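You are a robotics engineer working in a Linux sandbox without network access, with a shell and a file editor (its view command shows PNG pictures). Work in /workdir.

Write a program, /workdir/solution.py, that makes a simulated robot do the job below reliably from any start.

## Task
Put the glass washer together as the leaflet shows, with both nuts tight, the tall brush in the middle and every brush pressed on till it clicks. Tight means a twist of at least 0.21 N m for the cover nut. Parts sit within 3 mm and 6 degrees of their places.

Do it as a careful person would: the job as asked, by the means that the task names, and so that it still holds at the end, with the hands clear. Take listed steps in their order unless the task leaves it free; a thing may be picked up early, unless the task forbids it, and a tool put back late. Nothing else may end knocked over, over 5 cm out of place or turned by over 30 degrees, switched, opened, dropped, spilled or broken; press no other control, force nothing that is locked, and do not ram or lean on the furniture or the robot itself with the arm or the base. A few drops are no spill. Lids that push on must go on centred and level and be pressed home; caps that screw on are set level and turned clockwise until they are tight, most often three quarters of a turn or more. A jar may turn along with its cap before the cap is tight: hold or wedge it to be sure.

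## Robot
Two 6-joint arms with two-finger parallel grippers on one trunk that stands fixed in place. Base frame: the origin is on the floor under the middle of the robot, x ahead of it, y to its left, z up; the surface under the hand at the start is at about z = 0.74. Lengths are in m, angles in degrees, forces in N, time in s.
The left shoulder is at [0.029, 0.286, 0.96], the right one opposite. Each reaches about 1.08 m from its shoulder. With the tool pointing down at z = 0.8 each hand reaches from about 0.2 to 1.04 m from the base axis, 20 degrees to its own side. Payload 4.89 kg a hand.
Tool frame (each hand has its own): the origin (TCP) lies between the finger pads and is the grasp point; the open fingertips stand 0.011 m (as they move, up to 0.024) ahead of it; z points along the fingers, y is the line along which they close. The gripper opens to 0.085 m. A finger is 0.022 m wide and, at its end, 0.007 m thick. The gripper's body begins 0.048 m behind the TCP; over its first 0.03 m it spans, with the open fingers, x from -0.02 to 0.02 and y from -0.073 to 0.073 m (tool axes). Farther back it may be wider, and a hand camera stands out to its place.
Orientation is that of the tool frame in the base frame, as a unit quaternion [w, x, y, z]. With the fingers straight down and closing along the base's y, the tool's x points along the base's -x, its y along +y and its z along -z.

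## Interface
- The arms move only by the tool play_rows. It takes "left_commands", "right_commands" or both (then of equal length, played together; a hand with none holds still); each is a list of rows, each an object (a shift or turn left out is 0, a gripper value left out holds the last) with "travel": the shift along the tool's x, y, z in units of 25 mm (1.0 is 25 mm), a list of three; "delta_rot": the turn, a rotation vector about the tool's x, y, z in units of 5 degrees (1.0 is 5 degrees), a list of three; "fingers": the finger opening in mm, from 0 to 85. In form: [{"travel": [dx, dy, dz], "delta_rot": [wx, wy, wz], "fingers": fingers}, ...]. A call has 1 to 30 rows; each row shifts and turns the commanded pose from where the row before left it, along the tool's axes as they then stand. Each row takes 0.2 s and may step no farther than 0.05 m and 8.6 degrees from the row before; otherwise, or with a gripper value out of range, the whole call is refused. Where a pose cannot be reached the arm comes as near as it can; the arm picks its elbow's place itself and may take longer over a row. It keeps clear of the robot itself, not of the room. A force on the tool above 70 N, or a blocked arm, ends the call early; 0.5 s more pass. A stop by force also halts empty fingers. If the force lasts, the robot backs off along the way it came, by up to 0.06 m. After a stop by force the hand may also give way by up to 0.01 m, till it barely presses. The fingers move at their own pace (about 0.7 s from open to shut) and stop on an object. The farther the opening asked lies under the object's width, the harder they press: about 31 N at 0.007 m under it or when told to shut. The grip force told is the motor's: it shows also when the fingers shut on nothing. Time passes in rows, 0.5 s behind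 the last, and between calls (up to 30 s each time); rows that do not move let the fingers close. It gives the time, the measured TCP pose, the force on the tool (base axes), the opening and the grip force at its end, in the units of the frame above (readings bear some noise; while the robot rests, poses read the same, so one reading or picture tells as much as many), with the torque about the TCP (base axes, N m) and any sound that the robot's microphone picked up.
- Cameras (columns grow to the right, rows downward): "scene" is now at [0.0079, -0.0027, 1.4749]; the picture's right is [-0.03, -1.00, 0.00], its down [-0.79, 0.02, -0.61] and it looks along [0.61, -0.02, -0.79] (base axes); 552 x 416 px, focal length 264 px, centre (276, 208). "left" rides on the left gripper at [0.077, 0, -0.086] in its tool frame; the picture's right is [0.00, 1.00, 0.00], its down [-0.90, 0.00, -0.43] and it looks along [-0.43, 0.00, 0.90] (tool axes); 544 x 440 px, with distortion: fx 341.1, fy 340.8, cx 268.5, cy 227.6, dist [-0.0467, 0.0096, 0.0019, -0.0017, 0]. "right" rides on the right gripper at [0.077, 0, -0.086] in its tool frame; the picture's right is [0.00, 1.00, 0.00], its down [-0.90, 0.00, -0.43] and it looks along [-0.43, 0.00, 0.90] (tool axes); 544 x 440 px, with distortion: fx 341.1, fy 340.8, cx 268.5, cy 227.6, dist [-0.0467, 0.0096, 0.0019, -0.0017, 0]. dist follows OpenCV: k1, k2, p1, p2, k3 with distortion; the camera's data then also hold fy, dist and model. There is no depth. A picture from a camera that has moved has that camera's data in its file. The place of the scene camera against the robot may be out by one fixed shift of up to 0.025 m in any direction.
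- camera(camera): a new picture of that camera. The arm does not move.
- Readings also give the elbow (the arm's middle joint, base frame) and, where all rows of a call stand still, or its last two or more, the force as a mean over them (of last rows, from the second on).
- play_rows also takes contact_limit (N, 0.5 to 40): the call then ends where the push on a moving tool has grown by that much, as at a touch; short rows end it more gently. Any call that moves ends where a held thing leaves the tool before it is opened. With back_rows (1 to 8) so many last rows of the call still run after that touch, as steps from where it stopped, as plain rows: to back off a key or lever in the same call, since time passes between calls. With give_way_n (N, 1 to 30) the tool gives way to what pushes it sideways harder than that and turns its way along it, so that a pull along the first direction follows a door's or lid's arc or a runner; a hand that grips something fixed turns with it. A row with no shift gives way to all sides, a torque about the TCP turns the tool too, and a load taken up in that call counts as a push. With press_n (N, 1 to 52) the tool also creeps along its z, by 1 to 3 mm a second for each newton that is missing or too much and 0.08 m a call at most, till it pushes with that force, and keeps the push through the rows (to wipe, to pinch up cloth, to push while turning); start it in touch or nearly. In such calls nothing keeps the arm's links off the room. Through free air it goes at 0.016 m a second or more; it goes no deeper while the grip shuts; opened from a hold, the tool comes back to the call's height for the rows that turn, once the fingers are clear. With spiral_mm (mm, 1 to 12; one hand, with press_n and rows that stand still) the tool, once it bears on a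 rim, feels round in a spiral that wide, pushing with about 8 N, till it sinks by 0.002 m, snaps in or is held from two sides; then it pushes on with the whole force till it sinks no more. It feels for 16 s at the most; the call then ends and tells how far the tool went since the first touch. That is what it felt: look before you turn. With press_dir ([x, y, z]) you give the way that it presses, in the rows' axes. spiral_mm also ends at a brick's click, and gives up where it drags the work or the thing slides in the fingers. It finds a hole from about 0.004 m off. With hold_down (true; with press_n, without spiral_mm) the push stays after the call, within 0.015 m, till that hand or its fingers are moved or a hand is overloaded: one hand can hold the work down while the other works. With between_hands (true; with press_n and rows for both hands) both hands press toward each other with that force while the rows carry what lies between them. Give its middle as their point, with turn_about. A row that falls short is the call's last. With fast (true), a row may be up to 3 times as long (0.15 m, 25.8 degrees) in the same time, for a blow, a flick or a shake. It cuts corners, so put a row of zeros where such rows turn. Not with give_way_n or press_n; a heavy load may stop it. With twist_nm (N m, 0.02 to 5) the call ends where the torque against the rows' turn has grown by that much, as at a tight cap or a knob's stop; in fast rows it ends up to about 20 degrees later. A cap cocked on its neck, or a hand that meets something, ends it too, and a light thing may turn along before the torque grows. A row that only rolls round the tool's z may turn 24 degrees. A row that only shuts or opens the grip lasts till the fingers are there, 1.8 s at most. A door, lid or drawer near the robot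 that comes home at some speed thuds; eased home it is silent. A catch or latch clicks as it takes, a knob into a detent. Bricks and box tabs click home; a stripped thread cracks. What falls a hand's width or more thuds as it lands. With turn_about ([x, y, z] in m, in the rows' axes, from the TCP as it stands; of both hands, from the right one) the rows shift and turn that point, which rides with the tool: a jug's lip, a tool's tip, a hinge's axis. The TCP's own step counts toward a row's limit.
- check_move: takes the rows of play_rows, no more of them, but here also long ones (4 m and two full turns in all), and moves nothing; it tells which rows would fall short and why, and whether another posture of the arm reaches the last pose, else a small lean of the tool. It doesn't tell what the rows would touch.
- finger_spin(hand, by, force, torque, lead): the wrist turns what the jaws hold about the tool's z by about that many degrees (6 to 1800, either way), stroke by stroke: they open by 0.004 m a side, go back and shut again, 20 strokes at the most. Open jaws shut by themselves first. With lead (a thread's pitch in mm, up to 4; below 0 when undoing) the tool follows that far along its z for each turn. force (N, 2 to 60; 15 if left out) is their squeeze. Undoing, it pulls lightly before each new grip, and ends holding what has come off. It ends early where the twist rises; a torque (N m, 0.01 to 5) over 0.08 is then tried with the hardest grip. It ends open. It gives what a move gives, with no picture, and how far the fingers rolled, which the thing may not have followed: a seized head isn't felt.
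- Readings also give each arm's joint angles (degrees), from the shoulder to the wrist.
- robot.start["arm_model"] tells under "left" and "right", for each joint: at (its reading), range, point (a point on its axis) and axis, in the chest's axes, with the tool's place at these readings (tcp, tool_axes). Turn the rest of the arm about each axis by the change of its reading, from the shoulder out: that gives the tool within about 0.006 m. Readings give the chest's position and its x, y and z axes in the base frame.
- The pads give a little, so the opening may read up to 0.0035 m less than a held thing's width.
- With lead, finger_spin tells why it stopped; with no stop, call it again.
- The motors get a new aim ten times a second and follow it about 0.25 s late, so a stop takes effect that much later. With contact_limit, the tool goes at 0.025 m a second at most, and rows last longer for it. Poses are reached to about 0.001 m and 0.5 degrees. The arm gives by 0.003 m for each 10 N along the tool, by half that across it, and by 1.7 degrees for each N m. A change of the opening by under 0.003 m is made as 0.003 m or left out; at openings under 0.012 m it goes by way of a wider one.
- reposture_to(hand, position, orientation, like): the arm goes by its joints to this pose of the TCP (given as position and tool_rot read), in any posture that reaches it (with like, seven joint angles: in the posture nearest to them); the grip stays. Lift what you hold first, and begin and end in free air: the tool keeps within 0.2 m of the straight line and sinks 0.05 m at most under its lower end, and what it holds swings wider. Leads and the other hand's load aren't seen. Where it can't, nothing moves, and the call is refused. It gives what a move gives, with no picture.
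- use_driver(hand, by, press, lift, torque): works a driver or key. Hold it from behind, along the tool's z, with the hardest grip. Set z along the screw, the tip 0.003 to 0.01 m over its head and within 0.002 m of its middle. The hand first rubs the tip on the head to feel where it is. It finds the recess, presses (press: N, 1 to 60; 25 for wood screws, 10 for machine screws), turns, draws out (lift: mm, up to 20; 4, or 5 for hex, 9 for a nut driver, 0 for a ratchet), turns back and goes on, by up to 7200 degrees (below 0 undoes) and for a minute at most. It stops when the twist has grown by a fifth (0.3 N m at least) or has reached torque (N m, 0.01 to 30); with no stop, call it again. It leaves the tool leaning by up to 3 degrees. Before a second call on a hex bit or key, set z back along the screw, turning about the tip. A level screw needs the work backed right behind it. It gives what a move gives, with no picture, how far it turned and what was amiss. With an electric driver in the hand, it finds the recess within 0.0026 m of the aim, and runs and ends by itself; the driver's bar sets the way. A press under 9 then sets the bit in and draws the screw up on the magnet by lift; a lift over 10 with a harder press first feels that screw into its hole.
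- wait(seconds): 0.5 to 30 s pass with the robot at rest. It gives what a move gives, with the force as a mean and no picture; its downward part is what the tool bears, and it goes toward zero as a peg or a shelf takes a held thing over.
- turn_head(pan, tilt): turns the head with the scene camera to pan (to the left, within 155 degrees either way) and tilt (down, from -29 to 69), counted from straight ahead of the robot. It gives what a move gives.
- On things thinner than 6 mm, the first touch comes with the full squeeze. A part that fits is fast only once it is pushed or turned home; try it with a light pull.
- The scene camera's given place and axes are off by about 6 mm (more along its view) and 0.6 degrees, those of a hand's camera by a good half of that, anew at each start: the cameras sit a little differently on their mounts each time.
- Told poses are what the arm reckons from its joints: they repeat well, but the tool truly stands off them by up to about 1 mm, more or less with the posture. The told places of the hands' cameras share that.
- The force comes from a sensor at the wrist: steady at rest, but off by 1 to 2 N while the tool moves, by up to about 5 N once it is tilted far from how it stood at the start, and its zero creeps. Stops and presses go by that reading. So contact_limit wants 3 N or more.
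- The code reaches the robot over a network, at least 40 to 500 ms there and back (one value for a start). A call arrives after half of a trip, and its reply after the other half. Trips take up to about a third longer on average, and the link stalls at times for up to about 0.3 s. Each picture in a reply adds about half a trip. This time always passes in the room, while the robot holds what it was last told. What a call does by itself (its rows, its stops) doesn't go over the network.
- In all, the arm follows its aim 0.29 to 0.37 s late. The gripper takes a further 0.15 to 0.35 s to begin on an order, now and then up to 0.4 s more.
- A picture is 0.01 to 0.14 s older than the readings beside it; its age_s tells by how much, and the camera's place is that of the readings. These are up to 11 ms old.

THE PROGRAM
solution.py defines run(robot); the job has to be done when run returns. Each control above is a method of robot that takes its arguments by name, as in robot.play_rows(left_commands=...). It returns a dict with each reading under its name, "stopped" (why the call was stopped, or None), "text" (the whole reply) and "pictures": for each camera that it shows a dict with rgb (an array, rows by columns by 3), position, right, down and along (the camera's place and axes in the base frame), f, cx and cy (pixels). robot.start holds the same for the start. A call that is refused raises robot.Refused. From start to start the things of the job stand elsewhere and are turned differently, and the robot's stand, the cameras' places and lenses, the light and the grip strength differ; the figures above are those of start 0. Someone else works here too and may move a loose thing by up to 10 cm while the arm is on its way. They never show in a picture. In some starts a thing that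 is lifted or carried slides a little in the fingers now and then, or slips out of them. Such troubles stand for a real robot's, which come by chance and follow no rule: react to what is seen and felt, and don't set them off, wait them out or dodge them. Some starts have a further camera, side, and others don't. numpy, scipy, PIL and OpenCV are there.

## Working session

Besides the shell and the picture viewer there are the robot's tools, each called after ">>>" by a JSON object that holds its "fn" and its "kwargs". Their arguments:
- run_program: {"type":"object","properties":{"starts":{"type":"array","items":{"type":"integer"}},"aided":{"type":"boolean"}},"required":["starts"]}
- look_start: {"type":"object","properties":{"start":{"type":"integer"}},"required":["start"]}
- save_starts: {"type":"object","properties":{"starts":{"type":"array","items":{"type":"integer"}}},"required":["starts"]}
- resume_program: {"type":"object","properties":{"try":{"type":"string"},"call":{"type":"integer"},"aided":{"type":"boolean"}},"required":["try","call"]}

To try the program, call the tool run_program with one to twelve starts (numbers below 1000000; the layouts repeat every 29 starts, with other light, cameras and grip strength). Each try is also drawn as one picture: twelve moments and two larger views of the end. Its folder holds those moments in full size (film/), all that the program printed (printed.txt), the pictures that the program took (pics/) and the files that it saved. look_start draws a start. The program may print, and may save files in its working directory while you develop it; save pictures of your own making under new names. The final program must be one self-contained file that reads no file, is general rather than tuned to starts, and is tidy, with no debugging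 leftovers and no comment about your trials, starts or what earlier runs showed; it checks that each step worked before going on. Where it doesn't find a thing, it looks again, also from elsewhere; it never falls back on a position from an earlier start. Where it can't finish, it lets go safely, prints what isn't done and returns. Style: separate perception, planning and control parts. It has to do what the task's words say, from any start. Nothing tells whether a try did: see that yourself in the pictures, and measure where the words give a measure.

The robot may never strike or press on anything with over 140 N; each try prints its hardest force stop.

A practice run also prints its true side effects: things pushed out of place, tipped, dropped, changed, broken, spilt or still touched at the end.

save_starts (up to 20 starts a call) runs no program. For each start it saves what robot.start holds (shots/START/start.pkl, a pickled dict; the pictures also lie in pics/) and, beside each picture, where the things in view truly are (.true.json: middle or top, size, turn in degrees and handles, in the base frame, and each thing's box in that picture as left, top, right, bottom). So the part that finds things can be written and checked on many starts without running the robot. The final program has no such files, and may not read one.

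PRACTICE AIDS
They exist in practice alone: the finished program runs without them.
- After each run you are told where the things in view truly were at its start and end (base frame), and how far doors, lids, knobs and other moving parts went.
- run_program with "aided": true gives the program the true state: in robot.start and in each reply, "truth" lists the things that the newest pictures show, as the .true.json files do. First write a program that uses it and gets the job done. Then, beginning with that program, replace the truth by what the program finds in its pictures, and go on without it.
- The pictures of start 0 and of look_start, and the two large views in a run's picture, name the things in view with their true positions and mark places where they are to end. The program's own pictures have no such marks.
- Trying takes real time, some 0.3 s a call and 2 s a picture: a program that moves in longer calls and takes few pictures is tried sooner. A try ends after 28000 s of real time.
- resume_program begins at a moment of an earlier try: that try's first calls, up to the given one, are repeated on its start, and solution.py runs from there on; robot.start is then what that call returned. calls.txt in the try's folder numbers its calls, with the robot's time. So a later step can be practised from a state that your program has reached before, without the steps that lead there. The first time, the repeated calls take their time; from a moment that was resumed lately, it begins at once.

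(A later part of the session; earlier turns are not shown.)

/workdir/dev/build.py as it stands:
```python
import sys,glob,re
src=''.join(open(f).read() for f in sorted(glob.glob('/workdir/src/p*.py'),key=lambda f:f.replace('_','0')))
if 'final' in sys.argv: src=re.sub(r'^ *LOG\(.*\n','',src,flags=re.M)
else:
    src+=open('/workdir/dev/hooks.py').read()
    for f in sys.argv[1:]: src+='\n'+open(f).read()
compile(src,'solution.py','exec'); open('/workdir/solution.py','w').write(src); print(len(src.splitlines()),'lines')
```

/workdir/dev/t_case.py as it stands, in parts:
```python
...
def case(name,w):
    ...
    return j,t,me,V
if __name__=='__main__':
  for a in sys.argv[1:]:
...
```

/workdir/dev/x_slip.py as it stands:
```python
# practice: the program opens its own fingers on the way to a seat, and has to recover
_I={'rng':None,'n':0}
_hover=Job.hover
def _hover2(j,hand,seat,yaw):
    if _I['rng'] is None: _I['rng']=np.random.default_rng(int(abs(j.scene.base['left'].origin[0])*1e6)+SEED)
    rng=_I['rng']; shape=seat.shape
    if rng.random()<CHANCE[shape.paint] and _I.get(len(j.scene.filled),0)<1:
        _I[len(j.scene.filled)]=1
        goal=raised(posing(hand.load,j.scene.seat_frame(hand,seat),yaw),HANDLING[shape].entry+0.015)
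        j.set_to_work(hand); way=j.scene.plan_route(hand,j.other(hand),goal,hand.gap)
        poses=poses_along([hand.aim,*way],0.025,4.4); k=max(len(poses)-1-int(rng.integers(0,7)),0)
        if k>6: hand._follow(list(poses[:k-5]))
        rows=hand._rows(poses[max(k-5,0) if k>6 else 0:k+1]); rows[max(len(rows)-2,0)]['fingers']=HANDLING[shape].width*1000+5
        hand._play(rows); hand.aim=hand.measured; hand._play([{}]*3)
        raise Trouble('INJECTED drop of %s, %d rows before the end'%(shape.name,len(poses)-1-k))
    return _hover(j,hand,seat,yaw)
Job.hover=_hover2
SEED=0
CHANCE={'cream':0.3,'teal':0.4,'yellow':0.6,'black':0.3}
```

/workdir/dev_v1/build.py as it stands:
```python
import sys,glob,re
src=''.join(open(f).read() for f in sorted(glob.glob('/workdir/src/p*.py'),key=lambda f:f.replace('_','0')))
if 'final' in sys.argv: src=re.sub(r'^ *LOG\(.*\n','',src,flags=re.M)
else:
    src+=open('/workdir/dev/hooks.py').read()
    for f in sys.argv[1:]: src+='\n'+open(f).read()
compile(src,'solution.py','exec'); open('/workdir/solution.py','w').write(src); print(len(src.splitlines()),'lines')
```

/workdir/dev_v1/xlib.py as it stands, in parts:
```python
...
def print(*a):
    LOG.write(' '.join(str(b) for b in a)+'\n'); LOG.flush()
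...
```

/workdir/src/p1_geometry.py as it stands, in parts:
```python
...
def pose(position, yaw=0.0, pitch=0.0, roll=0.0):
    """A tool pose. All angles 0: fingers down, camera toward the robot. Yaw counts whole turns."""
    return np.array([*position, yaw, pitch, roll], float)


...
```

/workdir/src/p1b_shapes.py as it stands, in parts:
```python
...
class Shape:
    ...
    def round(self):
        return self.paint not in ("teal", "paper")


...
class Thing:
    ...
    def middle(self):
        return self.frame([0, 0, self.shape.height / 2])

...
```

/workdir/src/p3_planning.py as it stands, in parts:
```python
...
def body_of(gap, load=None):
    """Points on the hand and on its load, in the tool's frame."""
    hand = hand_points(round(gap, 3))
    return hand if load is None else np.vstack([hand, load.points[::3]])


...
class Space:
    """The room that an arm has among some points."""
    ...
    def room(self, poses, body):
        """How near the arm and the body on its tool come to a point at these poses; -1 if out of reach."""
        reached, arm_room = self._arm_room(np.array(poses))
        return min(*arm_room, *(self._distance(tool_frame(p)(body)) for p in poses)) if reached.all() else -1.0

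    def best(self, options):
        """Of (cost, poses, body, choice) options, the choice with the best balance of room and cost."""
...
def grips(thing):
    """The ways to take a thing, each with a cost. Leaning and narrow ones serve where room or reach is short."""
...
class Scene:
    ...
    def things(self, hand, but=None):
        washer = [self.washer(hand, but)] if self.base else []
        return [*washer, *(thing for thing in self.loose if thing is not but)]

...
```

```bash
cd /workdir; cat dev/hooks.py; cat dev/lib.py
```

```text
# ---- DEV ----
import pickle, traceback, time
np.set_printoptions(suppress=True, precision=2, linewidth=200)
_L=open('log.txt','w'); _S={'n':0,'truth':None,'shots':[],'calls':0,'clock':0}
_NAMES={'glass washer base':'washer','brush gear':'gear','gear cover':'cover','tall brush':'tall brush','short brush':'short brush','cover nut':'nut','leaflet':'leaflet'}
def P(*a): _L.write('[%d c%d p%d] '%(_S['clock'],_S['calls'],len(_S['shots'])-1)+' '.join(str(b) for b in a)+'\n'); _L.flush()
def _mm(v): return (np.asarray(v)*1000).round(1)
def _true(t):
    c=[q for q in (_S['truth'] or []) if _NAMES.get(q['name'])==t.shape.name]
    if not c: return ''
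    q=min(c,key=lambda q:np.linalg.norm(t.middle-q['centre'])); return 'TRUE d=%s tilt %s'%(_mm(np.array(q['centre'])-t.middle),q['tilt'])
def _ld(f): 
    return '%s ax %s'%(_mm(f.origin),np.degrees(f.axes[:,2]).round(1))
def _sc(t): return 'sc %.2f/%.2f'%(t.score,t.seen)
def LOG(tag,*a):
    try:
        h=a[0]; s=h.side[0].upper() if isinstance(h,Hand) else ''
        if tag=='pre': P(tag,s,a[1].shape.name,a[2].middle.round(3).tolist(),'moved',_mm(a[2].middle-a[1].middle)[:2],_sc(a[2]),'ang %s op %.0f'%(a[3].pose[3:].round(),a[3].opening*1000),_true(a[2]))
        elif tag=='gripped': P(tag,s,_ld(a[3].tool.inverse@a[2].frame),_sc(a[2]),'gap %.1f'%(h.gap*1000),_true(a[2]))
        elif tag=='held': P(tag,s,_ld(a[2].frame),'d',_mm(a[2].frame.origin-h.load.frame.origin),_sc(a[2]),'gap %.1f'%(h.gap*1000),_true(Thing(a[2].shape,a[3].tool@a[2].frame)),'at',h.aim.round(2).tolist())
        elif tag in('base','washer'):
            w=a[1].scene.base[h.side]; b=a[2]; P(tag,s,_mm(b.frame.origin-w.origin)[:2],'%.2f'%wrap(b.frame.yaw-w.yaw),_sc(b))
        elif tag=='part': P(tag,s,_mm(a[3].frame.origin-a[1].scene.seat_frame(h,a[2]).origin),_sc(a[3]))
        elif tag=='calibrated': P(tag,s,_sc(a[1]),a[1].frame.origin.round(4).tolist(),'%.2f'%a[1].frame.yaw)
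        elif tag=='stock': P(tag,'missing',{k.name:v for k,v in (h.scene.stock()-Counter(t.shape for t in a[1])).items()},' '.join('%s(%.2f,%.2f)%.2f/%.1f'%(t.shape.name[0]+('^' if t.shape in BRUSHES and not t.lies else ''),*t.middle[:2],t.score,t.seen) for t in a[1]))
        elif tag in('touch','spiral','screw','push'): P(tag,s,_mm((h.measured-a[1])[:3]),(h.measured-a[1])[3:].round(1),'F',np.round(h._reading('force'),1),h.link.sounds,_S['stop'].split('): ')[-1][:40],*([h.link.readings.get('fingers rolled',''),h.link.readings.get('strokes','')] if tag=='screw' else []))
        elif tag=='press': P(tag,s,'z %.4f'%h.measured[2],'F',np.round(h._reading('force'),1),h.link.sounds)
        elif tag=='examined': P(tag,s,a[1].shape.name,a[1].middle.round(3).tolist(),'%.2f'%a[1].score,'n',a[3],a[2] and 'moved %s %s tilt %.0f floor %.1f astray %d %s'%(_mm(a[2].middle-a[1].middle),_sc(a[2]),a[2].frame.tilt,(a[2].floor-TABLE)*1000,a[2].astray,_true(a[2])))
        elif tag=='done': P(tag,s,a[1].name)
        else: P(tag,*[getattr(x,'side',x) for x in a])
    except Exception: P('logfail',tag,traceback.format_exc()[-300:])
class _Robot:
    def __init__(s,r): s._r=r; s.start=r.start; s.Refused=r.Refused
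    def __getattr__(s,name):
        f=getattr(s._r,name)
        def g(**k):
            r=f(**k); _S['calls']+=1; _S['clock']=r.get('clock',_S['clock'])
            if r.get('truth'): _S['truth']=r['truth']
            st=r.get('stopped') or ''; _S['stop']=st or (_S.get('stop','') if name=='play_rows' and len(k)==1 else '')
            if name=='check_move' and 'short' in r['text']: P('  ! check',r['text'][:220])
            if name=='play_rows' and (('out of reach' in r['text']) or (r.get('heard') and r.get('heard')!='snap') or (st and 'force on the tool changed' not in st and 'sank' not in st)): P('  !',st[:300],'| heard',r.get('heard'),'| reach' if 'out of reach' in r['text'] else '',[k2 for k2 in k if k2.endswith('commands')])
            return r
        return g
_look=Hand.look
def _look2(h):
    v=_look(h); _S['shots'].append(dict(side=h.side,rgb=v.rgb,told=(v.told.origin,v.told.axes),focal=v.focal,centre=v.centre,dist=v.distortion,gap=v.gap,truth=_S['truth'],load=h.load and (h.load.shape.name,h.load.frame.origin,h.load.frame.axes))); return v
Hand.look=_look2
_route=Scene.plan_route
def _route2(s,hand,other,goal,gap):
    t=time.process_time(); w=_route(s,hand,other,goal,gap); t=time.process_time()-t
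    if w is None or t>3 or (hand.load and (len(w)>3 or max(p[2] for p in w)>max(goal[2],hand.aim[2])+0.03)): P('  route',hand.side,'%.1fs'%t,hand.aim.round(2)[:4].tolist(),w and [p.round(2)[:4].tolist() for p in w],'' if w else goal.round(2).tolist())
    return w
Scene.plan_route=_route2
_run=run; _Job=Job
class Job(_Job):
    def __init__(s,r): _Job.__init__(s,r); _S['job']=s
def run(robot):
    t0=time.time()
    try: _run(_Robot(robot))
    except Exception: P(traceback.format_exc()); print(traceback.format_exc()[-600:])
    j=_S['job']; P('END todo',[s.name for s in j.to_do],'real %.0f cpu %.0f'%(time.time()-t0,time.process_time()))
    pickle.dump(dict(shots=_S['shots'],mounts={h.side:(h.mount.on_tool.origin,h.mount.on_tool.axes,h.mount.error,h.mount.white) for h in j.hands},base={s:(f.origin,f.axes) for s,f in j.scene.base.items()},start={k:v for k,v in robot.start.items() if k!='pictures'}),open('data.pkl','wb'))
import pickle,glob,sys,time,os
for _f in sorted(glob.glob('/workdir/src/p*.py'), key=lambda f: f.replace('_','0')):
    exec(compile(open(_f).read(),_f,'exec'))
np.set_printoptions(suppress=True, precision=4, linewidth=170)
BASE=washer_shape()
KIT=Scene().stock()
NAMES={'glass washer base':BASE,'brush gear':GEAR,'gear cover':COVER,'tall brush':TALL_BRUSH,'short brush':SHORT_BRUSH,'cover nut':NUT,'leaflet':LEAFLET}
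def rtool(r,side):
    w,x,y,z=r[f'{side}_tool_rot']; return Frame(r[f'{side}_position'],Rotation.from_quat([x,y,z,w]).as_matrix())
def true_thing(t):
    sh=NAMES[t['name']]; c=t['centre']
    if sh in BRUSHES and c[2]<0.775:
        R=turn('z',t['yaw'])@turn('y',90); return Thing(sh,Frame(np.array([c[0],c[1],0.766])-R[:,2]*sh.height/2,R))
    if sh is LEAFLET:
        f=upright(c[0],c[1],TABLE,t['yaw']+90); return Thing(sh,f.nudged([-0.0965,0,0,0,0,0]))
    return Thing(sh,upright(c[0],c[1],TABLE,t['yaw']))
def load(f):
    d=pickle.load(open(f,'rb')); st=d['start']
    M={s:Mount(st['pictures'][s],rtool(st,s)) for s in SIDES}
    for s in d['shots']: s['view']=View(s['pic'],M[s['side']],s['gap'])
    for s in SIDES: M[s].balance([x['view'] for x in d['shots'] if x['side']==s and x['tag']=='survey'])
    d['M']=M; d['true']=[true_thing(t) for t in d['things']]; return d
def overlay(v,things=(),sc=1,reach=0.003,mask=True,others=()):
    im=cv2.resize(v.rgb[...,::-1],None,fx=sc,fy=sc,interpolation=cv2.INTER_CUBIC)
    P=lambda p:tuple(np.round((p+0.5)*sc-0.5).astype(int))
    if mask:
        cs,_=cv2.findContours(cv2.resize(v.hidden.astype(np.uint8),None,fx=sc,fy=sc),cv2.RETR_LIST,cv2.CHAIN_APPROX_SIMPLE); cv2.drawContours(im,cs,-1,(255,0,255),1)
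    for t in things:
        e=v.edges(t,reach,v.hidden|v.silhouette([s for o in others for s in o.solids],1))
        if e is None: continue
        px=v.project(t.frame(e.points))[0]
        for p,q,f in zip(px,e.pixels,e.found):
            cv2.circle(im,P(p),1,(0,0,255),-1)
            if f: cv2.circle(im,P(q),0 if sc<2 else 1,(0,255,0),-1)
    return im
def sheet(ims,cols,out='/tmp/s.png',sc=1,rot=True):
    ims=[cv2.resize(i[::-1,::-1] if rot else i,None,fx=sc,fy=sc,interpolation=cv2.INTER_AREA) for i in ims]
    ims=[cv2.resize(i,ims[0].shape[1::-1]) for i in ims]
    while len(ims)%cols: ims.append(np.zeros_like(ims[0]))
    cv2.imwrite(out,np.vstack([np.hstack(ims[k:k+cols]) for k in range(0,len(ims),cols)]))
def crop(v,im,t,size,sc):
    c=v.project(t.middle)[0]*sc; return cv2.getRectSubPix(im,(size,size),(float(c[0]),float(c[1])))
SH={s.name:s for s in KIT}
def LOG(*a): pass
def loadrun(name):
    d=pickle.load(open(glob.glob(f'/workdir/runs/*{name}')[-1]+'/data.pkl','rb')); M={}
    for s,(o,a,e,w) in d['mounts'].items():
        m=Mount.__new__(Mount); m.on_tool=Frame(o,a); m.error=e; m.white=w; M[s]=m
    V=[]
    for s in d['shots']:
        o,a=s['told']; v=View(dict(rgb=s['rgb'],position=o,right=a[:,0],down=a[:,1],along=a[:,2],f=s['focal'][0],fy=s['focal'][1],cx=s['centre'][0],cy=s['centre'][1],dist=s['dist']),M[s['side']],s['gap'])
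        v.side=s['side']; v.truth=s['truth']; v.load=s['load'] and Thing(SH[s['load'][0]],Frame(*s['load'][1:])); V.append(v)
    d['V']=V; d['M']=M; d['base']={s:Frame(*f) for s,f in d['base'].items()}; return d
```

```bash
cd /workdir; cat > /tmp/c0.py <<'E'
import sys; sys.argv=['x']
exec(open('/workdir/dev/t_case.py').read().replace("__name__=='__main__'","False"))
j,t,me,V=case('022_start0',-1)
print(t.shape.name,t.middle.round(3),t.frame.axes[:,2].round(2),t.frame.tilt,t.astray)
S=j.scene; S.loose.append(t)
for o in S.things(j.hands[0],t): print(o.shape.name,o.middle.round(3),round(o.frame.yaw), 'dist %.3f'%cKDTree(o.points).query(t.points)[0].min())
from collections import Counter
for h in j.hands:
    C=Counter(); best=[]
    sp=[(o.shape.name,Space(h.arm,o.points)) for o in S.things(h,t)]
    for cost,g in list(grips(t))[1::2]:
        rooms=[(s.room(g.way,body_of(g.opening)),n) for n,s in sp]
        r,n=min(rooms); C[n if r>=0 else 'reach']+=1; best.append((round(r,4),n,g.pose.round(3).tolist()))
    print(h.side,C); print(sorted(best)[-3:])
import cv2
cv2.imwrite('/tmp/s.png',np.vstack([np.hstack([v.rgb for v in V[:2]]),np.hstack([v.rgb for v in (V[2:]+V)[:2]])])[...,::-1])
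E
timeout 570 python /tmp/c0.py
```

```text
short brush [ 0.719 -0.033  0.765] [0.69 0.72 0.03] 88.2943394475348 False
washer [ 0.571 -0.046  0.847] 67 dist 0.001
short brush [ 0.374 -0.029  0.766] -47 dist 0.243
short brush [ 0.739 -0.001  0.798] 89 dist 0.000
leaflet [0.822 0.031 0.872] 0 dist 0.056
left Counter({'reach': 389, 'washer': 154, 'short brush': 132})
[(np.float64(0.0007), 'washer', [0.71, -0.042, 0.767, -140.702, -1.693, -12.208]), (np.float64(0.0007), 'washer', [0.724, -0.028, 0.767, -133.699, -1.706, -0.0]), (np.float64(0.0007), 'washer', [0.724, -0.028, 0.767, -133.699, -1.706, 12.0])]
right Counter({'reach': 369, 'washer': 196, 'short brush': 110})
[(np.float64(0.0014), 'washer', [0.71, -0.042, 0.767, 39.298, 1.693, 25.208]), (np.float64(0.0014), 'washer', [0.71, -0.042, 0.767, 53.304, 1.693, 24.792]), (np.float64(0.0016), 'washer', [0.71, -0.042, 0.767, 42.299, 1.702, 25.119])]
```

```bash
cd /workdir; sed -i 's/^S=j.scene; S.loose.append(t)/S=j.scene; S.loose=[o for o in S.loose if np.linalg.norm(o.middle-t.middle)>0.07]+[t]; t0=time.time(); pl=S.plan_pick(j.hands,[t]); print(pl and (pl[1].side,pl[2].pose,pl[2].opening),time.time()-t0)/' /tmp/c0.py; timeout 570 python /tmp/c0.py
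```

```text
short brush [ 0.719 -0.033  0.765] [0.69 0.72 0.03] 88.2943394475348 False
('right', array([ 0.738 , -0.0133,  0.768 , 42.299 ,  1.7015,  0.119 ]), 0.072) 6.724106311798096
washer [ 0.571 -0.046  0.847] 67 dist 0.001
short brush [ 0.374 -0.029  0.766] -47 dist 0.243
leaflet [0.822 0.031 0.872] 0 dist 0.056
left Counter({'reach': 389, 'washer': 283, 'leaflet': 3})
[(np.float64(0.0166), 'washer', [0.738, -0.013, 0.768, -140.658, 10.307, -0.211]), (np.float64(0.0174), 'washer', [0.738, -0.013, 0.768, -140.702, -1.693, -12.208]), (np.float64(0.0174), 'washer', [0.738, -0.013, 0.768, 39.298, 1.693, 12.208])]
right Counter({'reach': 369, 'washer': 305, 'leaflet': 1})
[(np.float64(0.0171), 'washer', [0.738, -0.013, 0.768, -140.702, -1.693, -12.208]), (np.float64(0.0171), 'washer', [0.738, -0.013, 0.768, 39.298, 1.693, 12.208]), (np.float64(0.0172), 'washer', [0.738, -0.013, 0.768, 39.298, 1.693, 25.208])]
```

View /tmp/s.png

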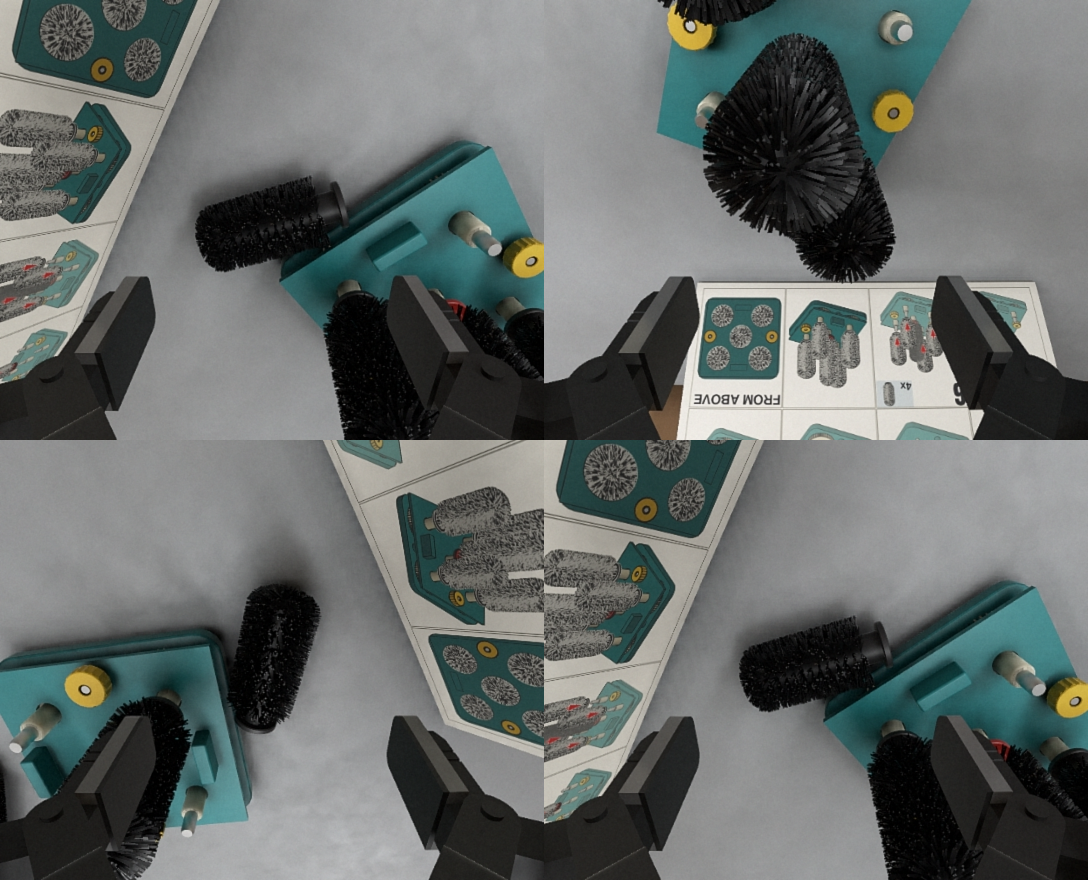

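```bash
cd /workdir; sed -i 's/^SEED=0/SEED=1/; s/^CHANCE=.*/CHANCE={"cream":0.35,"teal":0.3,"yellow":0.8,"black":0.2}/' dev/x_slip.py; python dev/build.py dev/x_slip.py
```

```text
1960 lines
```

>>> {"fn": "run_program", "kwargs": {"starts": [12,13,14,15,16,17,18,19,20,21], "aided": true}}

```text
start 12: the program ran to its end; ended at 3133 s after 1632 calls; force stops 0; side effects: none; picture: runs/023_start12/film.png
truly, at the start (base frame, m): glass washer base middle [0.538, -0.161, 0.767], turned 7.0 degrees; brush gear middle [0.28, 0.154, 0.769], turned -79.0 degrees; brush gear middle [0.282, 0.022, 0.769], turned 179.0 degrees; brush gear middle [0.747, -0.286, 0.769], turned -25.0 degrees; brush gear middle [0.563, -0.472, 0.769], turned 175.0 degrees; brush gear middle [0.366, -0.397, 0.769], turned -123.0 degrees; gear cover middle [0.479, 0.061, 0.753], turned -88.0 degrees; tall brush middle [0.55, -0.556, 0.766], turned 132.0 degrees; short brush middle [0.42, -0.554, 0.766], turned 160.0 degrees; short brush middle [0.492, -0.388, 0.766], turned 174.0 degrees; short brush middle [0.639, 0.215, 0.766], turned 79.0 degrees; short brush middle [0.379, 0.274, 0.766], turned -137.0 degrees; cover nut middle [0.641, 0.019, 0.749], turned 130.0 degrees; cover nut middle [0.596, -0.332, 0.749], turned -14.0 degrees; leaflet middle [0.821, 0.001, 0.873], turned -98.0 degrees
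truly, at the end (base frame, m): glass washer base middle [0.537, -0.161, 0.767], turned 7.0 degrees; brush gear middle [0.483, -0.117, 0.789], turned -78.0 degrees; brush gear middle [0.581, -0.106, 0.789], turned -149.0 degrees; brush gear middle [0.494, -0.215, 0.789], turned -25.0 degrees; brush gear middle [0.593, -0.204, 0.789], turned 165.0 degrees; gear cover middle [0.538, -0.16, 0.785], turned 6.0 degrees; tall brush middle [0.538, -0.16, 0.878], turned -90.0 degrees; short brush middle [0.483, -0.117, 0.858], turned -105.0 degrees; short brush middle [0.494, -0.215, 0.858], turned -71.0 degrees; short brush middle [0.581, -0.106, 0.858], turned 108.0 degrees; short brush middle [0.593, -0.204, 0.858], turned 62.0 degrees; cover nut middle [0.463, -0.169, 0.785], turned 49.0 degrees; cover nut middle [0.612, -0.152, 0.785], turned -11.0 degrees

start 13: the program ran to its end; ended at 2905 s after 1532 calls; force stops 0; side effects: none; picture: runs/023_start13/film.png
truly, at the start (base frame, m): glass washer base middle [0.623, -0.053, 0.767], turned -96.0 degrees; brush gear middle [0.446, 0.151, 0.769], turned -12.0 degrees; brush gear middle [0.415, -0.087, 0.769], turned -9.0 degrees; brush gear middle [0.456, 0.025, 0.769], turned -114.0 degrees; gear cover middle [0.62, 0.176, 0.753], turned -92.0 degrees; tall brush middle [0.399, -0.433, 0.766], turned -17.0 degrees; short brush middle [0.597, -0.524, 0.766], turned -31.0 degrees; short brush middle [0.792, -0.312, 0.766], turned 114.0 degrees; short brush middle [0.673, 0.356, 0.798], turned -64.0 degrees; short brush middle [0.426, 0.315, 0.766], turned 23.0 degrees; cover nut middle [0.599, -0.304, 0.749], turned -44.0 degrees; cover nut middle [0.7, -0.436, 0.749], turned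 -13.0 degrees; leaflet middle [0.848, 0.042, 0.873], turned -88.0 degrees
truly, at the end (base frame, m): glass washer base middle [0.622, -0.053, 0.767], turned -96.0 degrees; brush gear middle [0.578, 0.001, 0.789], turned 52.0 degrees; brush gear middle [0.623, -0.053, 0.789], turned -16.0 degrees; brush gear middle [0.568, -0.097, 0.789], turned 6.0 degrees; brush gear middle [0.667, -0.107, 0.789], turned -143.0 degrees; brush gear middle [0.676, -0.009, 0.789], turned -104.0 degrees; gear cover middle [0.621, -0.053, 0.785], turned -96.0 degrees; tall brush middle [0.623, -0.053, 0.878], turned -91.0 degrees; short brush middle [0.568, -0.097, 0.858], turned -68.0 degrees; short brush middle [0.667, -0.107, 0.858], turned -5.0 degrees; short brush middle [0.676, -0.009, 0.858], turned -49.0 degrees; short brush middle [0.578, 0.001, 0.858], turned 49.0 degrees; cover nut middle [0.615, -0.127, 0.785], turned -68.0 degrees

start 14: the program ran to its end; ended at 1784 s after 964 calls; force stops 0; side effects: none; picture: runs/023_start14/film.png
truly, at the start (base frame, m): glass washer base middle [0.488, 0.054, 0.767], turned 86.0 degrees; brush gear middle [0.549, 0.207, 0.769], turned -2.0 degrees; brush gear middle [0.535, 0.346, 0.769], turned 166.0 degrees; brush gear middle [0.684, -0.384, 0.769], turned -160.0 degrees; brush gear middle [0.733, 0.068, 0.769], turned -130.0 degrees; brush gear middle [0.4, -0.243, 0.769], turned -122.0 degrees; gear cover middle [0.726, 0.267, 0.753], turned -96.0 degrees; tall brush middle [0.802, -0.125, 0.766], turned -90.0 degrees; short brush middle [0.526, -0.357, 0.766], turned -59.0 degrees; short brush middle [0.601, -0.148, 0.766], turned -11.0 degrees; short brush middle [0.739, 0.438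, 0.766], turned -99.0 degrees; short brush middle [0.56, 0.508, 0.766], turned -48.0 degrees; cover nut middle [0.633, 0.049, 0.749], turned -114.0 degrees; cover nut middle [0.728, -0.147, 0.749], turned -15.0 degrees; leaflet middle [0.954, 0.096, 0.873], turned -89.0 degrees
truly, at the end (base frame, m): glass washer base middle [0.488, 0.055, 0.767], turned 86.0 degrees; brush gear middle [0.488, 0.054, 0.789], turned 14.0 degrees; brush gear middle [0.534, 0.002, 0.789], turned -173.0 degrees; brush gear middle [0.541, 0.1, 0.789], turned -115.0 degrees; brush gear middle [0.435, 0.009, 0.789], turned -106.0 degrees; gear cover middle [0.489, 0.054, 0.785], turned -94.0 degrees; tall brush middle [0.488, 0.054, 0.878], turned -89.0 degrees; short brush middle [0.435, 0.009, 0.858], turned -80.0 degrees; short brush middle [0.443, 0.107, 0.858], turned -106.0 degrees; short brush middle [0.534, 0.002, 0.858], turned 61.0 degrees; short brush middle [0.541, 0.1, 0.858], turned 101.0 degrees; cover nut middle [0.482, -0.02, 0.785], turned -136.0 degrees

start 15: the program ran to its end; ended at 2275 s after 1368 calls; force stops 0; side effects: none; picture: runs/023_start15/film.png
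truly, at the start (base frame, m): glass washer base middle [0.46, 0.0, 0.767], turned -90.0 degrees; brush gear middle [0.318, 0.173, 0.769], turned -171.0 degrees; brush gear middle [0.288, 0.278, 0.769], turned 51.0 degrees; brush gear middle [0.587, -0.458, 0.769], turned 72.0 degrees; brush gear middle [0.55, -0.308, 0.769], turned 152.0 degrees; brush gear middle [0.664, -0.259, 0.769], turned -95.0 degrees; gear cover middle [0.567, 0.223, 0.753], turned -94.0 degrees; tall brush middle [0.402, -0.182, 0.818], turned -136.0 degrees; short brush middle [0.419, -0.335, 0.766], turned -170.0 degrees; short brush middle [0.518, -0.176, 0.766], turned -48.0 degrees; short brush middle [0.533, 0.448, 0.766], turned -76.0 degrees; short brush middle [0.361, 0.424, 0.766], turned -22.0 degrees; cover nut middle [0.618, 0.079, 0.749], turned 80.0 degrees; cover nut middle [0.673, -0.095, 0.749], turned -10.0 degrees; leaflet middle [0.789, 0.166, 0.873], turned -89.0 degrees
truly, at the end (base frame, m): glass washer base middle [0.46, 0.0, 0.767], turned -90.0 degrees; brush gear middle [0.46, 0.0, 0.789], turned -167.0 degrees; brush gear middle [0.51, -0.05, 0.789], turned 35.0 degrees; brush gear middle [0.41, -0.05, 0.789], turned 139.0 degrees; gear cover middle [0.461, 0.001, 0.785], turned -90.0 degrees; tall brush middle [0.46, 0.0, 0.878], turned -136.0 degrees; short brush middle [0.411, 0.049, 0.858], turned -104.0 degrees; short brush middle [0.51, -0.05, 0.858], turned -28.0 degrees; short brush middle [0.51, 0.05, 0.858], turned 106.0 degrees; short brush middle [0.41, -0.05, 0.858], turned 106.0 degrees; cover nut middle [0.46, -0.075, 0.785], turned -47.0 degrees

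start 16: the program ran to its end; ended at 3334 s after 2599 calls; force stops 3, the hardest at 90 N; side effects: none; picture: runs/023_start16/film.png
truly, at the start (base frame, m): glass washer base middle [0.603, 0.0, 0.767], turned -6.0 degrees; brush gear middle [0.562, -0.164, 0.769], turned -177.0 degrees; brush gear middle [0.461, -0.36, 0.769], turned 69.0 degrees; gear cover middle [0.67, 0.225, 0.753], turned -87.0 degrees; tall brush middle [0.837, -0.181, 0.766], turned 8.0 degrees; short brush middle [0.66, -0.369, 0.766], turned -44.0 degrees; short brush middle [0.677, -0.165, 0.766], turned 36.0 degrees; short brush middle [0.679, 0.385, 0.766], turned -146.0 degrees; short brush middle [0.505, 0.472, 0.766], turned 32.0 degrees; cover nut middle [0.788, -0.326, 0.749], turned -103.0 degrees; cover nut middle [0.751, 0.009, 0.749], turned -173.0 degrees; leaflet middle [0.901, 0.129, 0.873], turned -86.0 degrees
truly, at the end (base frame, m): glass washer base middle [0.602, -0.001, 0.767], turned -6.0 degrees; brush gear middle [0.657, 0.043, 0.789], turned -134.0 degrees; brush gear middle [0.609, 0.054, 0.804], turned -12.0 degrees; brush gear middle [0.602, -0.001, 0.789], turned -177.0 degrees; brush gear middle [0.557, 0.054, 0.789], turned -175.0 degrees; brush gear middle [0.547, -0.045, 0.789], turned 84.0 degrees; gear cover middle [0.67, 0.225, 0.753], turned -87.0 degrees; tall brush middle [0.837, -0.181, 0.766], turned 8.0 degrees; short brush middle [0.66, -0.369, 0.766], turned -44.0 degrees; short brush middle [0.677, -0.165, 0.766], turned 36.0 degrees; short brush middle [0.679, 0.385, 0.766], turned -146.0 degrees; short brush middle [0.505, 0.472, 0.766], turned 32.0 degrees; cover nut middle [0.788, -0.326, 0.749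], turned -103.0 degrees; cover nut middle [0.751, 0.009, 0.749], turned -173.0 degrees
Gave up because no gear is to be had. Not done: gear 3, the cover, nut 1, nut 2, the tall brush, short brush 1, short brush 2, short brush 3, short brush 4.

start 17: the program ran to its end; ended at 1864 s after 974 calls; force stops 0; side effects: none; picture: runs/023_start17/film.png
truly, at the start (base frame, m): glass washer base middle [0.443, 0.225, 0.767], turned 104.0 degrees; brush gear middle [0.724, 0.093, 0.769], turned 72.0 degrees; brush gear middle [0.447, 0.458, 0.769], turned -149.0 degrees; brush gear middle [0.492, 0.015, 0.769], turned -138.0 degrees; brush gear middle [0.611, 0.086, 0.769], turned 92.0 degrees; brush gear middle [0.556, -0.286, 0.769], turned 93.0 degrees; gear cover middle [0.67, 0.275, 0.753], turned -87.0 degrees; tall brush middle [0.711, -0.296, 0.766], turned 150.0 degrees; short brush middle [0.424, -0.249, 0.766], turned 138.0 degrees; short brush middle [0.735, -0.103, 0.766], turned 155.0 degrees; short brush middle [0.648, 0.426, 0.766], turned -39.0 degrees; short brush middle [0.605, 0.556, 0.766], turned 16.0 degrees; cover nut middle [0.609, -0.122, 0.749], turned -54.0 degrees; cover nut middle [0.635, -0.185, 0.749], turned 83.0 degrees; leaflet middle [0.922, 0.101, 0.873], turned -87.0 degrees
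truly, at the end (base frame, m): glass washer base middle [0.443, 0.225, 0.767], turned 104.0 degrees; brush gear middle [0.407, 0.165, 0.789], turned 105.0 degrees; brush gear middle [0.382, 0.261, 0.789], turned -150.0 degrees; brush gear middle [0.503, 0.188, 0.789], turned 93.0 degrees; gear cover middle [0.442, 0.225, 0.785], turned -76.0 degrees; tall brush middle [0.443, 0.224, 0.878], turned -91.0 degrees; short brush middle [0.479, 0.285, 0.858], turned -54.0 degrees; short brush middle [0.407, 0.165, 0.858], turned -60.0 degrees; short brush middle [0.382, 0.261, 0.858], turned 106.0 degrees; short brush middle [0.503, 0.188, 0.858], turned 90.0 degrees; cover nut middle [0.424, 0.298, 0.785], turned 69.0 degrees; cover nut middle [0.461, 0.152, 0.785], turned 55.0 degrees

start 18: the program ran to its end; ended at 2727 s after 1236 calls; force stops 0; side effects: none; picture: runs/023_start18/film.png
truly, at the start (base frame, m): glass washer base middle [0.46, -0.1, 0.767], turned -90.0 degrees; brush gear middle [0.628, 0.397, 0.769], turned 20.0 degrees; brush gear middle [0.773, -0.388, 0.769], turned 92.0 degrees; brush gear middle [0.422, -0.346, 0.769], turned 113.0 degrees; gear cover middle [0.547, 0.113, 0.753], turned -86.0 degrees; tall brush middle [0.528, -0.413, 0.766], turned -97.0 degrees; short brush middle [0.425, -0.486, 0.766], turned -78.0 degrees; short brush middle [0.624, -0.183, 0.766], turned 115.0 degrees; short brush middle [0.557, 0.277, 0.766], turned -148.0 degrees; cover nut middle [0.637, -0.394, 0.749], turned -25.0 degrees; leaflet middle [0.82, -0.057, 0.873], turned -81.0 degrees
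truly, at the end (base frame, m): glass washer base middle [0.46, -0.1, 0.767], turned -90.0 degrees; brush gear middle [0.46, -0.1, 0.789], turned -146.0 degrees; brush gear middle [0.51, -0.051, 0.789], turned 108.0 degrees; brush gear middle [0.41, -0.149, 0.789], turned 134.0 degrees; brush gear middle [0.509, -0.15, 0.789], turned -174.0 degrees; gear cover middle [0.461, -0.1, 0.785], turned -90.0 degrees; tall brush middle [0.46, -0.1, 0.878], turned -89.0 degrees; short brush middle [0.509, -0.15, 0.858], turned -104.0 degrees; short brush middle [0.51, -0.051, 0.858], turned -75.0 degrees; short brush middle [0.41, -0.05, 0.858], turned 76.0 degrees; short brush middle [0.41, -0.149, 0.858], turned 100.0 degrees; cover nut middle [0.459, -0.175, 0.785], turned -99.0 degrees

start 19: the program ran to its end; ended at 2389 s after 1370 calls; force stops 0; side effects: none; picture: runs/023_start19/film.png
truly, at the start (base frame, m): glass washer base middle [0.416, -0.065, 0.767], turned -79.0 degrees; brush gear middle [0.589, -0.131, 0.769], turned 108.0 degrees; brush gear middle [0.565, -0.377, 0.769], turned -99.0 degrees; gear cover middle [0.538, 0.211, 0.753], turned -100.0 degrees; tall brush middle [0.704, -0.382, 0.766], turned 74.0 degrees; short brush middle [0.722, -0.246, 0.766], turned 166.0 degrees; short brush middle [0.564, 0.371, 0.798], turned -103.0 degrees; cover nut middle [0.574, -0.031, 0.749], turned 140.0 degrees; cover nut middle [0.672, -0.012, 0.749], turned -1.0 degrees; leaflet middle [0.826, 0.082, 0.873], turned -87.0 degrees
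truly, at the end (base frame, m): glass washer base middle [0.415, -0.065, 0.767], turned -79.0 degrees; brush gear middle [0.473, -0.104, 0.789], turned 87.0 degrees; brush gear middle [0.376, -0.123, 0.789], turned 138.0 degrees; brush gear middle [0.357, -0.026, 0.789], turned -91.0 degrees; gear cover middle [0.416, -0.066, 0.785], turned -79.0 degrees; tall brush middle [0.415, -0.065, 0.878], turned -90.0 degrees; short brush middle [0.357, -0.026, 0.858], turned -81.0 degrees; short brush middle [0.454, -0.007, 0.858], turned -50.0 degrees; short brush middle [0.376, -0.123, 0.858], turned -70.0 degrees; short brush middle [0.473, -0.104, 0.858], turned 82.0 degrees; cover nut middle [0.43, -0.139, 0.785], turned 117.0 degrees; cover nut middle [0.4, 0.008, 0.785], turned 39.0 degrees

start 20: the program ran to its end; ended at 2223 s after 1313 calls; force stops 0; side effects: none; picture: runs/023_start20/film.png
truly, at the start (base frame, m): glass washer base middle [0.453, 0.042, 0.767], turned -16.0 degrees; brush gear middle [0.513, 0.487, 0.769], turned 105.0 degrees; brush gear middle [0.358, 0.319, 0.769], turned -173.0 degrees; brush gear middle [0.638, -0.149, 0.769], turned 44.0 degrees; brush gear middle [0.366, -0.411, 0.769], turned -147.0 degrees; brush gear middle [0.486, -0.146, 0.769], turned 64.0 degrees; gear cover middle [0.591, 0.284, 0.753], turned -173.0 degrees; tall brush middle [0.664, -0.435, 0.766], turned -33.0 degrees; short brush middle [0.343, -0.244, 0.766], turned -171.0 degrees; short brush middle [0.49, -0.263, 0.766], turned 176.0 degrees; short brush middle [0.756, 0.438, 0.766], turned 175.0 degrees; short brush middle [0.357, 0.485, 0.766], turned 156.0 degrees; cover nut middle [0.598, -0.292, 0.749], turned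 -33.0 degrees; cover nut middle [0.622, 0.034, 0.749], turned 68.0 degrees; leaflet middle [0.818, 0.114, 0.873], turned -86.0 degrees
truly, at the end (base frame, m): glass washer base middle [0.453, 0.041, 0.767], turned -16.0 degrees; brush gear middle [0.453, 0.041, 0.789], turned 104.0 degrees; brush gear middle [0.514, 0.074, 0.789], turned -173.0 degrees; brush gear middle [0.42, 0.102, 0.789], turned 13.0 degrees; brush gear middle [0.486, -0.021, 0.789], turned 159.0 degrees; brush gear middle [0.392, 0.007, 0.789], turned 64.0 degrees; gear cover middle [0.453, 0.041, 0.785], turned 164.0 degrees; tall brush middle [0.664, -0.435, 0.766], turned -33.0 degrees; short brush middle [0.343, -0.244, 0.766], turned -171.0 degrees; short brush middle [0.49, -0.263, 0.766], turned 176.0 degrees; short brush middle [0.756, 0.438, 0.766], turned 175.0 degrees; short brush middle [0.357, 0.485, 0.766], turned 156.0 degrees; cover nut middle [0.525, 0.02, 0.785], turned -156.0 degrees; cover nut middle [0.355, 0.096, 0.749], turned -136.0 degrees
Gave up because the nut is not between the fingers as it should be. Not done: nut 2, the tall brush, short brush 1, short brush 2, short brush 3, short brush 4.

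start 21: the program ran to its end; ended at 2856 s after 1455 calls; force stops 0; side effects: none; picture: runs/023_start21/film.png
truly, at the start (base frame, m): glass washer base middle [0.398, 0.151, 0.767], turned 80.0 degrees; brush gear middle [0.404, 0.395, 0.769], turned -88.0 degrees; brush gear middle [0.616, 0.067, 0.769], turned 91.0 degrees; brush gear middle [0.793, -0.21, 0.769], turned 148.0 degrees; brush gear middle [0.547, -0.094, 0.769], turned 50.0 degrees; brush gear middle [0.376, -0.149, 0.769], turned 165.0 degrees; gear cover middle [0.625, 0.266, 0.753], turned -91.0 degrees; tall brush middle [0.651, -0.376, 0.766], turned 158.0 degrees; short brush middle [0.412, -0.379, 0.766], turned 69.0 degrees; short brush middle [0.543, -0.261, 0.766], turned 5.0 degrees; short brush middle [0.768, 0.419, 0.766], turned -92.0 degrees; short brush middle [0.527, 0.441, 0.766], turned -144.0 degrees; cover nut middle [0.639, -0.174, 0.749], turned -83.0 degrees; cover nut middle [0.691, -0.033, 0.749], turned -109.0 degrees; leaflet middle [0.835, 0.074, 0.873], turned -91.0 degrees
truly, at the end (base frame, m): glass washer base middle [0.397, 0.151, 0.767], turned 80.0 degrees; brush gear middle [0.455, 0.191, 0.789], turned -86.0 degrees; brush gear middle [0.397, 0.152, 0.789], turned 94.0 degrees; brush gear middle [0.437, 0.093, 0.789], turned 65.0 degrees; brush gear middle [0.339, 0.112, 0.789], turned 169.0 degrees; gear cover middle [0.398, 0.153, 0.785], turned -101.0 degrees; tall brush middle [0.397, 0.152, 0.878], turned -9.0 degrees; short brush middle [0.339, 0.112, 0.858], turned -76.0 degrees; short brush middle [0.358, 0.209, 0.858], turned -132.0 degrees; short brush middle [0.437, 0.093, 0.858], turned 61.0 degrees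; short brush middle [0.455, 0.191, 0.858], turned 104.0 degrees; cover nut middle [0.411, 0.225, 0.785], turned -159.0 degrees; cover nut middle [0.384, 0.078, 0.785], turned -132.0 degrees
```

```bash
cd /workdir; python dev/sum2.py 023
```

```text
023_start12 T:robot refused a call: row 1 steps farther than a; E4:0.93 t89/90 z-2 e2 E4:0.99 t0/0 z-1 e1 
  p62 INJ gear, 5 E4:0.99 t0/0 z19 e2* (up) E4:1.00 t0/0 z-1 e2 
  p132 INJ gear, 3 E4:0.92 t23/24 z-2 e1* (up) E4:0.99 t1/0 z0 e1 
  p172 INJ cover, 6 E4:0.90 t11/11 z0 e1* (up) E4:1.00 t0/0 z-1 e1 
  p243 INJ nut, 0 E4:1.00 t0/0 z44 e1* 
  p302 INJ short brush, 0 E1:- E1:- E3:- T:no short brush is to be had; E4:0.81 t1/0 z61 e1* (up) E4:0.92 t1/0 z0 e1 
  END todo [] real 2489 cpu 439
023_start13 
  p19 INJ gear, 4 E4:0.99 t1/0 z20 e0* (up) E4:0.99 t0/0 z-0 e1 
  p85 INJ gear, 6 E4:0.99 t0/0 z-1 e0 
  p108 INJ gear, 4 E4:0.98 t1/0 z-0 e1 
  p135 INJ nut, 2 E4:0.94 t0/0 z1 e1 
  p155 INJ nut, 5 E4:0.93 t180/180 z37 e1* (up) E4:0.94 t90/90 z-0 e1* (up) E4:1.00 t45/44 z-1 e1* (up) E4:0.91 t0/0 z0 e1 T:right hand  24 (right hand): held thing left too; E4:0.92 t90/90 z-1 e1 T:short brush has swung round between pads; E4:0.82 t90/90 z-1 e1 T:right hand has lost short brush; E3:0.81 t90/90 z-2 e1 
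  p331 INJ short brush, 0 E1:- 
  END todo [] real 2355 cpu 418
023_start14 
  p19 INJ gear, 1 E4:0.91 t20/20 z19 e0* (up) E4:0.98 t0/0 z-1 e1 
  p101 INJ cover, 4 E4:0.85 t27/27 z-0 e1* (up) E4:0.98 t0/0 z-0 e0 T:robot refused a call: row 1 steps farther than a; E4:0.97 t0/0 z1 e1 
  END todo [] real 1666 cpu 262
023_start15 
  p19 INJ gear, 4 E4:0.99 t1/0 z19 e1* (up) E4:0.99 t0/0 z-0 e1 
  p85 INJ gear, 2 E4:0.95 t12/12 z29 e1* (up) E4:0.98 t0/0 z-1 e1 
  p151 INJ gear, 5 E4:0.98 t0/0 z-0 e1 
  p170 INJ gear, 0 E4:0.98 t1/0 z-0 e0 
  p197 INJ nut, 5 E4:0.87 t90/90 z-1 e1 E4:0.97 t90/90 z-1 e0* (up) E4:1.00 t45/44 z-1 e1* (up) E4:0.96 t0/0 z0 e0 
  p283 INJ nut, 6 E4:0.99 t0/0 z0 e0 
  END todo [] real 2007 cpu 327
023_start16 
  p35 INJ gear, 2 E4:0.96 t11/11 z19 e1* (up) E4:0.99 t1/0 z-0 e1 T:gear is not where it was seen; E4:0.99 t0/0 z-1 e1 
  p121 INJ gear, 1 E4:- E1:- E1:- T:left hand  1 (left hand): force on tool passed i; E4:0.99 t0/0 z-1 e1 E4:- E1:- E1:- 
  p215 INJ gear, 6 E4:0.99 t0/0 z5 e1* E2:- E4:- E0:- (up) E4:0.98 t0/0 z-1 e1 E2:- E4:- E2:- T:left hand  1 (left hand): force on tool passed i; E4:0.99 t0/0 z-1 e1 E4:- E1:- E1:- T:gear 2 does not go on; E3:1.00 t0/0 z-0 e1 E2:- E4:- E1:- T:right hand  2 (right hand): force on tool passed; E3:0.98 t1/0 z-0 e1 E4:- E1:- E1:- T:no gear is to be had; E1:- E1:- E3:- T:no gear is to be had; E0:- E1:- E1:- T:no gear is to be had; E1:- E1:- E3:- T:no gear is to be had; E1:- E1:- E3:- T:no gear is to be had; E0:- E1:- E2:- T:no gear is to be had; E1:- E1:- E2:- T:no gear is to be had; E1:- E3:- E1:- T:no gear is to be had; 
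  END todo ['gear 3', 'the cover', 'nut 1', 'nut 2', 'the tall brush', 'short brush 1', 'short brush 2
023_start17 
  p27 INJ gear, 4 E4:0.98 t5/6 z0 e1 
  p46 INJ gear, 0 E4:0.97 t1/0 z20 e0* 
  p96 INJ nut, 0 E4:0.95 t135/0 z-3 e4* (up) E4:0.99 t0/0 z1 e1 T:robot refused a call: row 1 steps farther than a; E3:0.98 t0/0 z0 e1 
  p171 INJ short brush, 3 E4:0.87 t89/90 z-1 e1 T:left hand  10 (left hand): held thing left tool;; E3:0.90 t89/90 z-1 e0 
  END todo [] real 1671 cpu 247
023_start18 
  p23 INJ gear, 0 E4:0.97 t0/0 z19 e0* T:gear is not where it was seen; E4:1.00 t0/0 z-1 e0 
  p96 INJ nut, 2 E4:0.92 t180/180 z-0 e1* (up) E1:- E4:0.96 t90/90 z0 e1* (up) E4:0.96 t0/0 z0 e0 T:right hand  16 (right hand): held thing left too; E4:1.00 t0/0 z0 e1 
  p187 INJ nut, 0 E4:0.95 t180/180 z-0 e1* (up) E1:- E4:0.96 t90/90 z-0 e1* (up) E4:0.99 t0/0 z1 e1 
  END todo [] real 2103 cpu 301
023_start19 T:gear is not where it was seen; E4:0.99 t0/0 z-0 e1 T:robot refused a call: row 1 steps farther than a; E4:1.00 t0/0 z-1 e1 
  p64 INJ gear, 5 E4:0.92 t24/24 z18 e1* (up) E4:0.98 t0/0 z-0 e0 
  p130 INJ gear, 1 E4:0.94 t0/0 z20 e0* 
  p180 INJ nut, 0 E4:0.94 t90/90 z0 e0* (up) E4:0.96 t0/0 z1 e1 
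  p221 INJ nut, 0 E4:0.92 t180/180 z-0 e1* (up) E4:0.90 t90/90 z0 e0* (up) E4:0.97 t0/0 z1 e1 T:left hand  12 (left hand): held thing left tool;; E4:1.00 t0/0 z1 e1 
  END todo [] real 2011 cpu 325
023_start20 
  p19 INJ gear, 2 E4:0.96 t17/17 z19 e1* (up) E4:0.99 t0/0 z-0 e0 
  p97 INJ gear, 1 E4:0.97 t18/18 z-1 e1* (up) E4:0.99 t0/0 z-0 e0 
  p141 INJ nut, 3 E4:0.97 t180/180 z0 e1* (up) E4:0.96 t90/90 z0 e1* (up) E4:0.97 t0/0 z1 e1 
  p215 INJ nut, 0 E4:1.00 t0/0 z1 e0 T:nut is not between fingers as it should be; E4:0.98 t0/0 z1 e0 T:nut is not between fingers as it should be; E4:0.98 t0/0 z1 e0 T:nut is not between fingers as it should be; E4:0.98 t0/0 z1 e0 T:nut is not between fingers as it should be; E4:1.00 t0/0 z1 e0 T:nut is not between fingers as it should be; E4:0.98 t0/0 z0 e1 T:nut is not between fingers as it should be; E4:0.98 t0/0 z1 e1 T:nut is not between fingers as it should be; 
  END todo ['nut 2', 'the tall brush', 'short brush 1', 'short brush 2', 'short brush 3', 'short brush
023_start21 T:right hand has lost gear; E4:0.98 t1/0 z-1 e0 
  p46 INJ gear, 6 E4:0.87 t12/10 z27 e1* (up) E4:0.99 t0/0 z-0 e0 
  p112 INJ gear, 1 E4:0.98 t23/23 z19 e1* (up) E4:0.98 t0/0 z-0 e0 
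  p178 INJ cover, 3 E4:0.88 t17/17 z10 e1* (up) E4:0.99 t0/0 z-0 e0 
  p244 INJ nut, 5 E4:0.94 t89/90 z-1 e0 E4:0.97 t0/0 z1 e1 
  p268 INJ nut, 6 E4:0.99 t0/0 z1 e0 T:right hand  5 (right hand): held thing left tool; E4:0.87 t90/90 z-1 e0 T:right hand  6 (right hand): held thing left tool; E4:0.87 t90/90 z-1 e1 
  END todo [] real 2286 cpu 386
```

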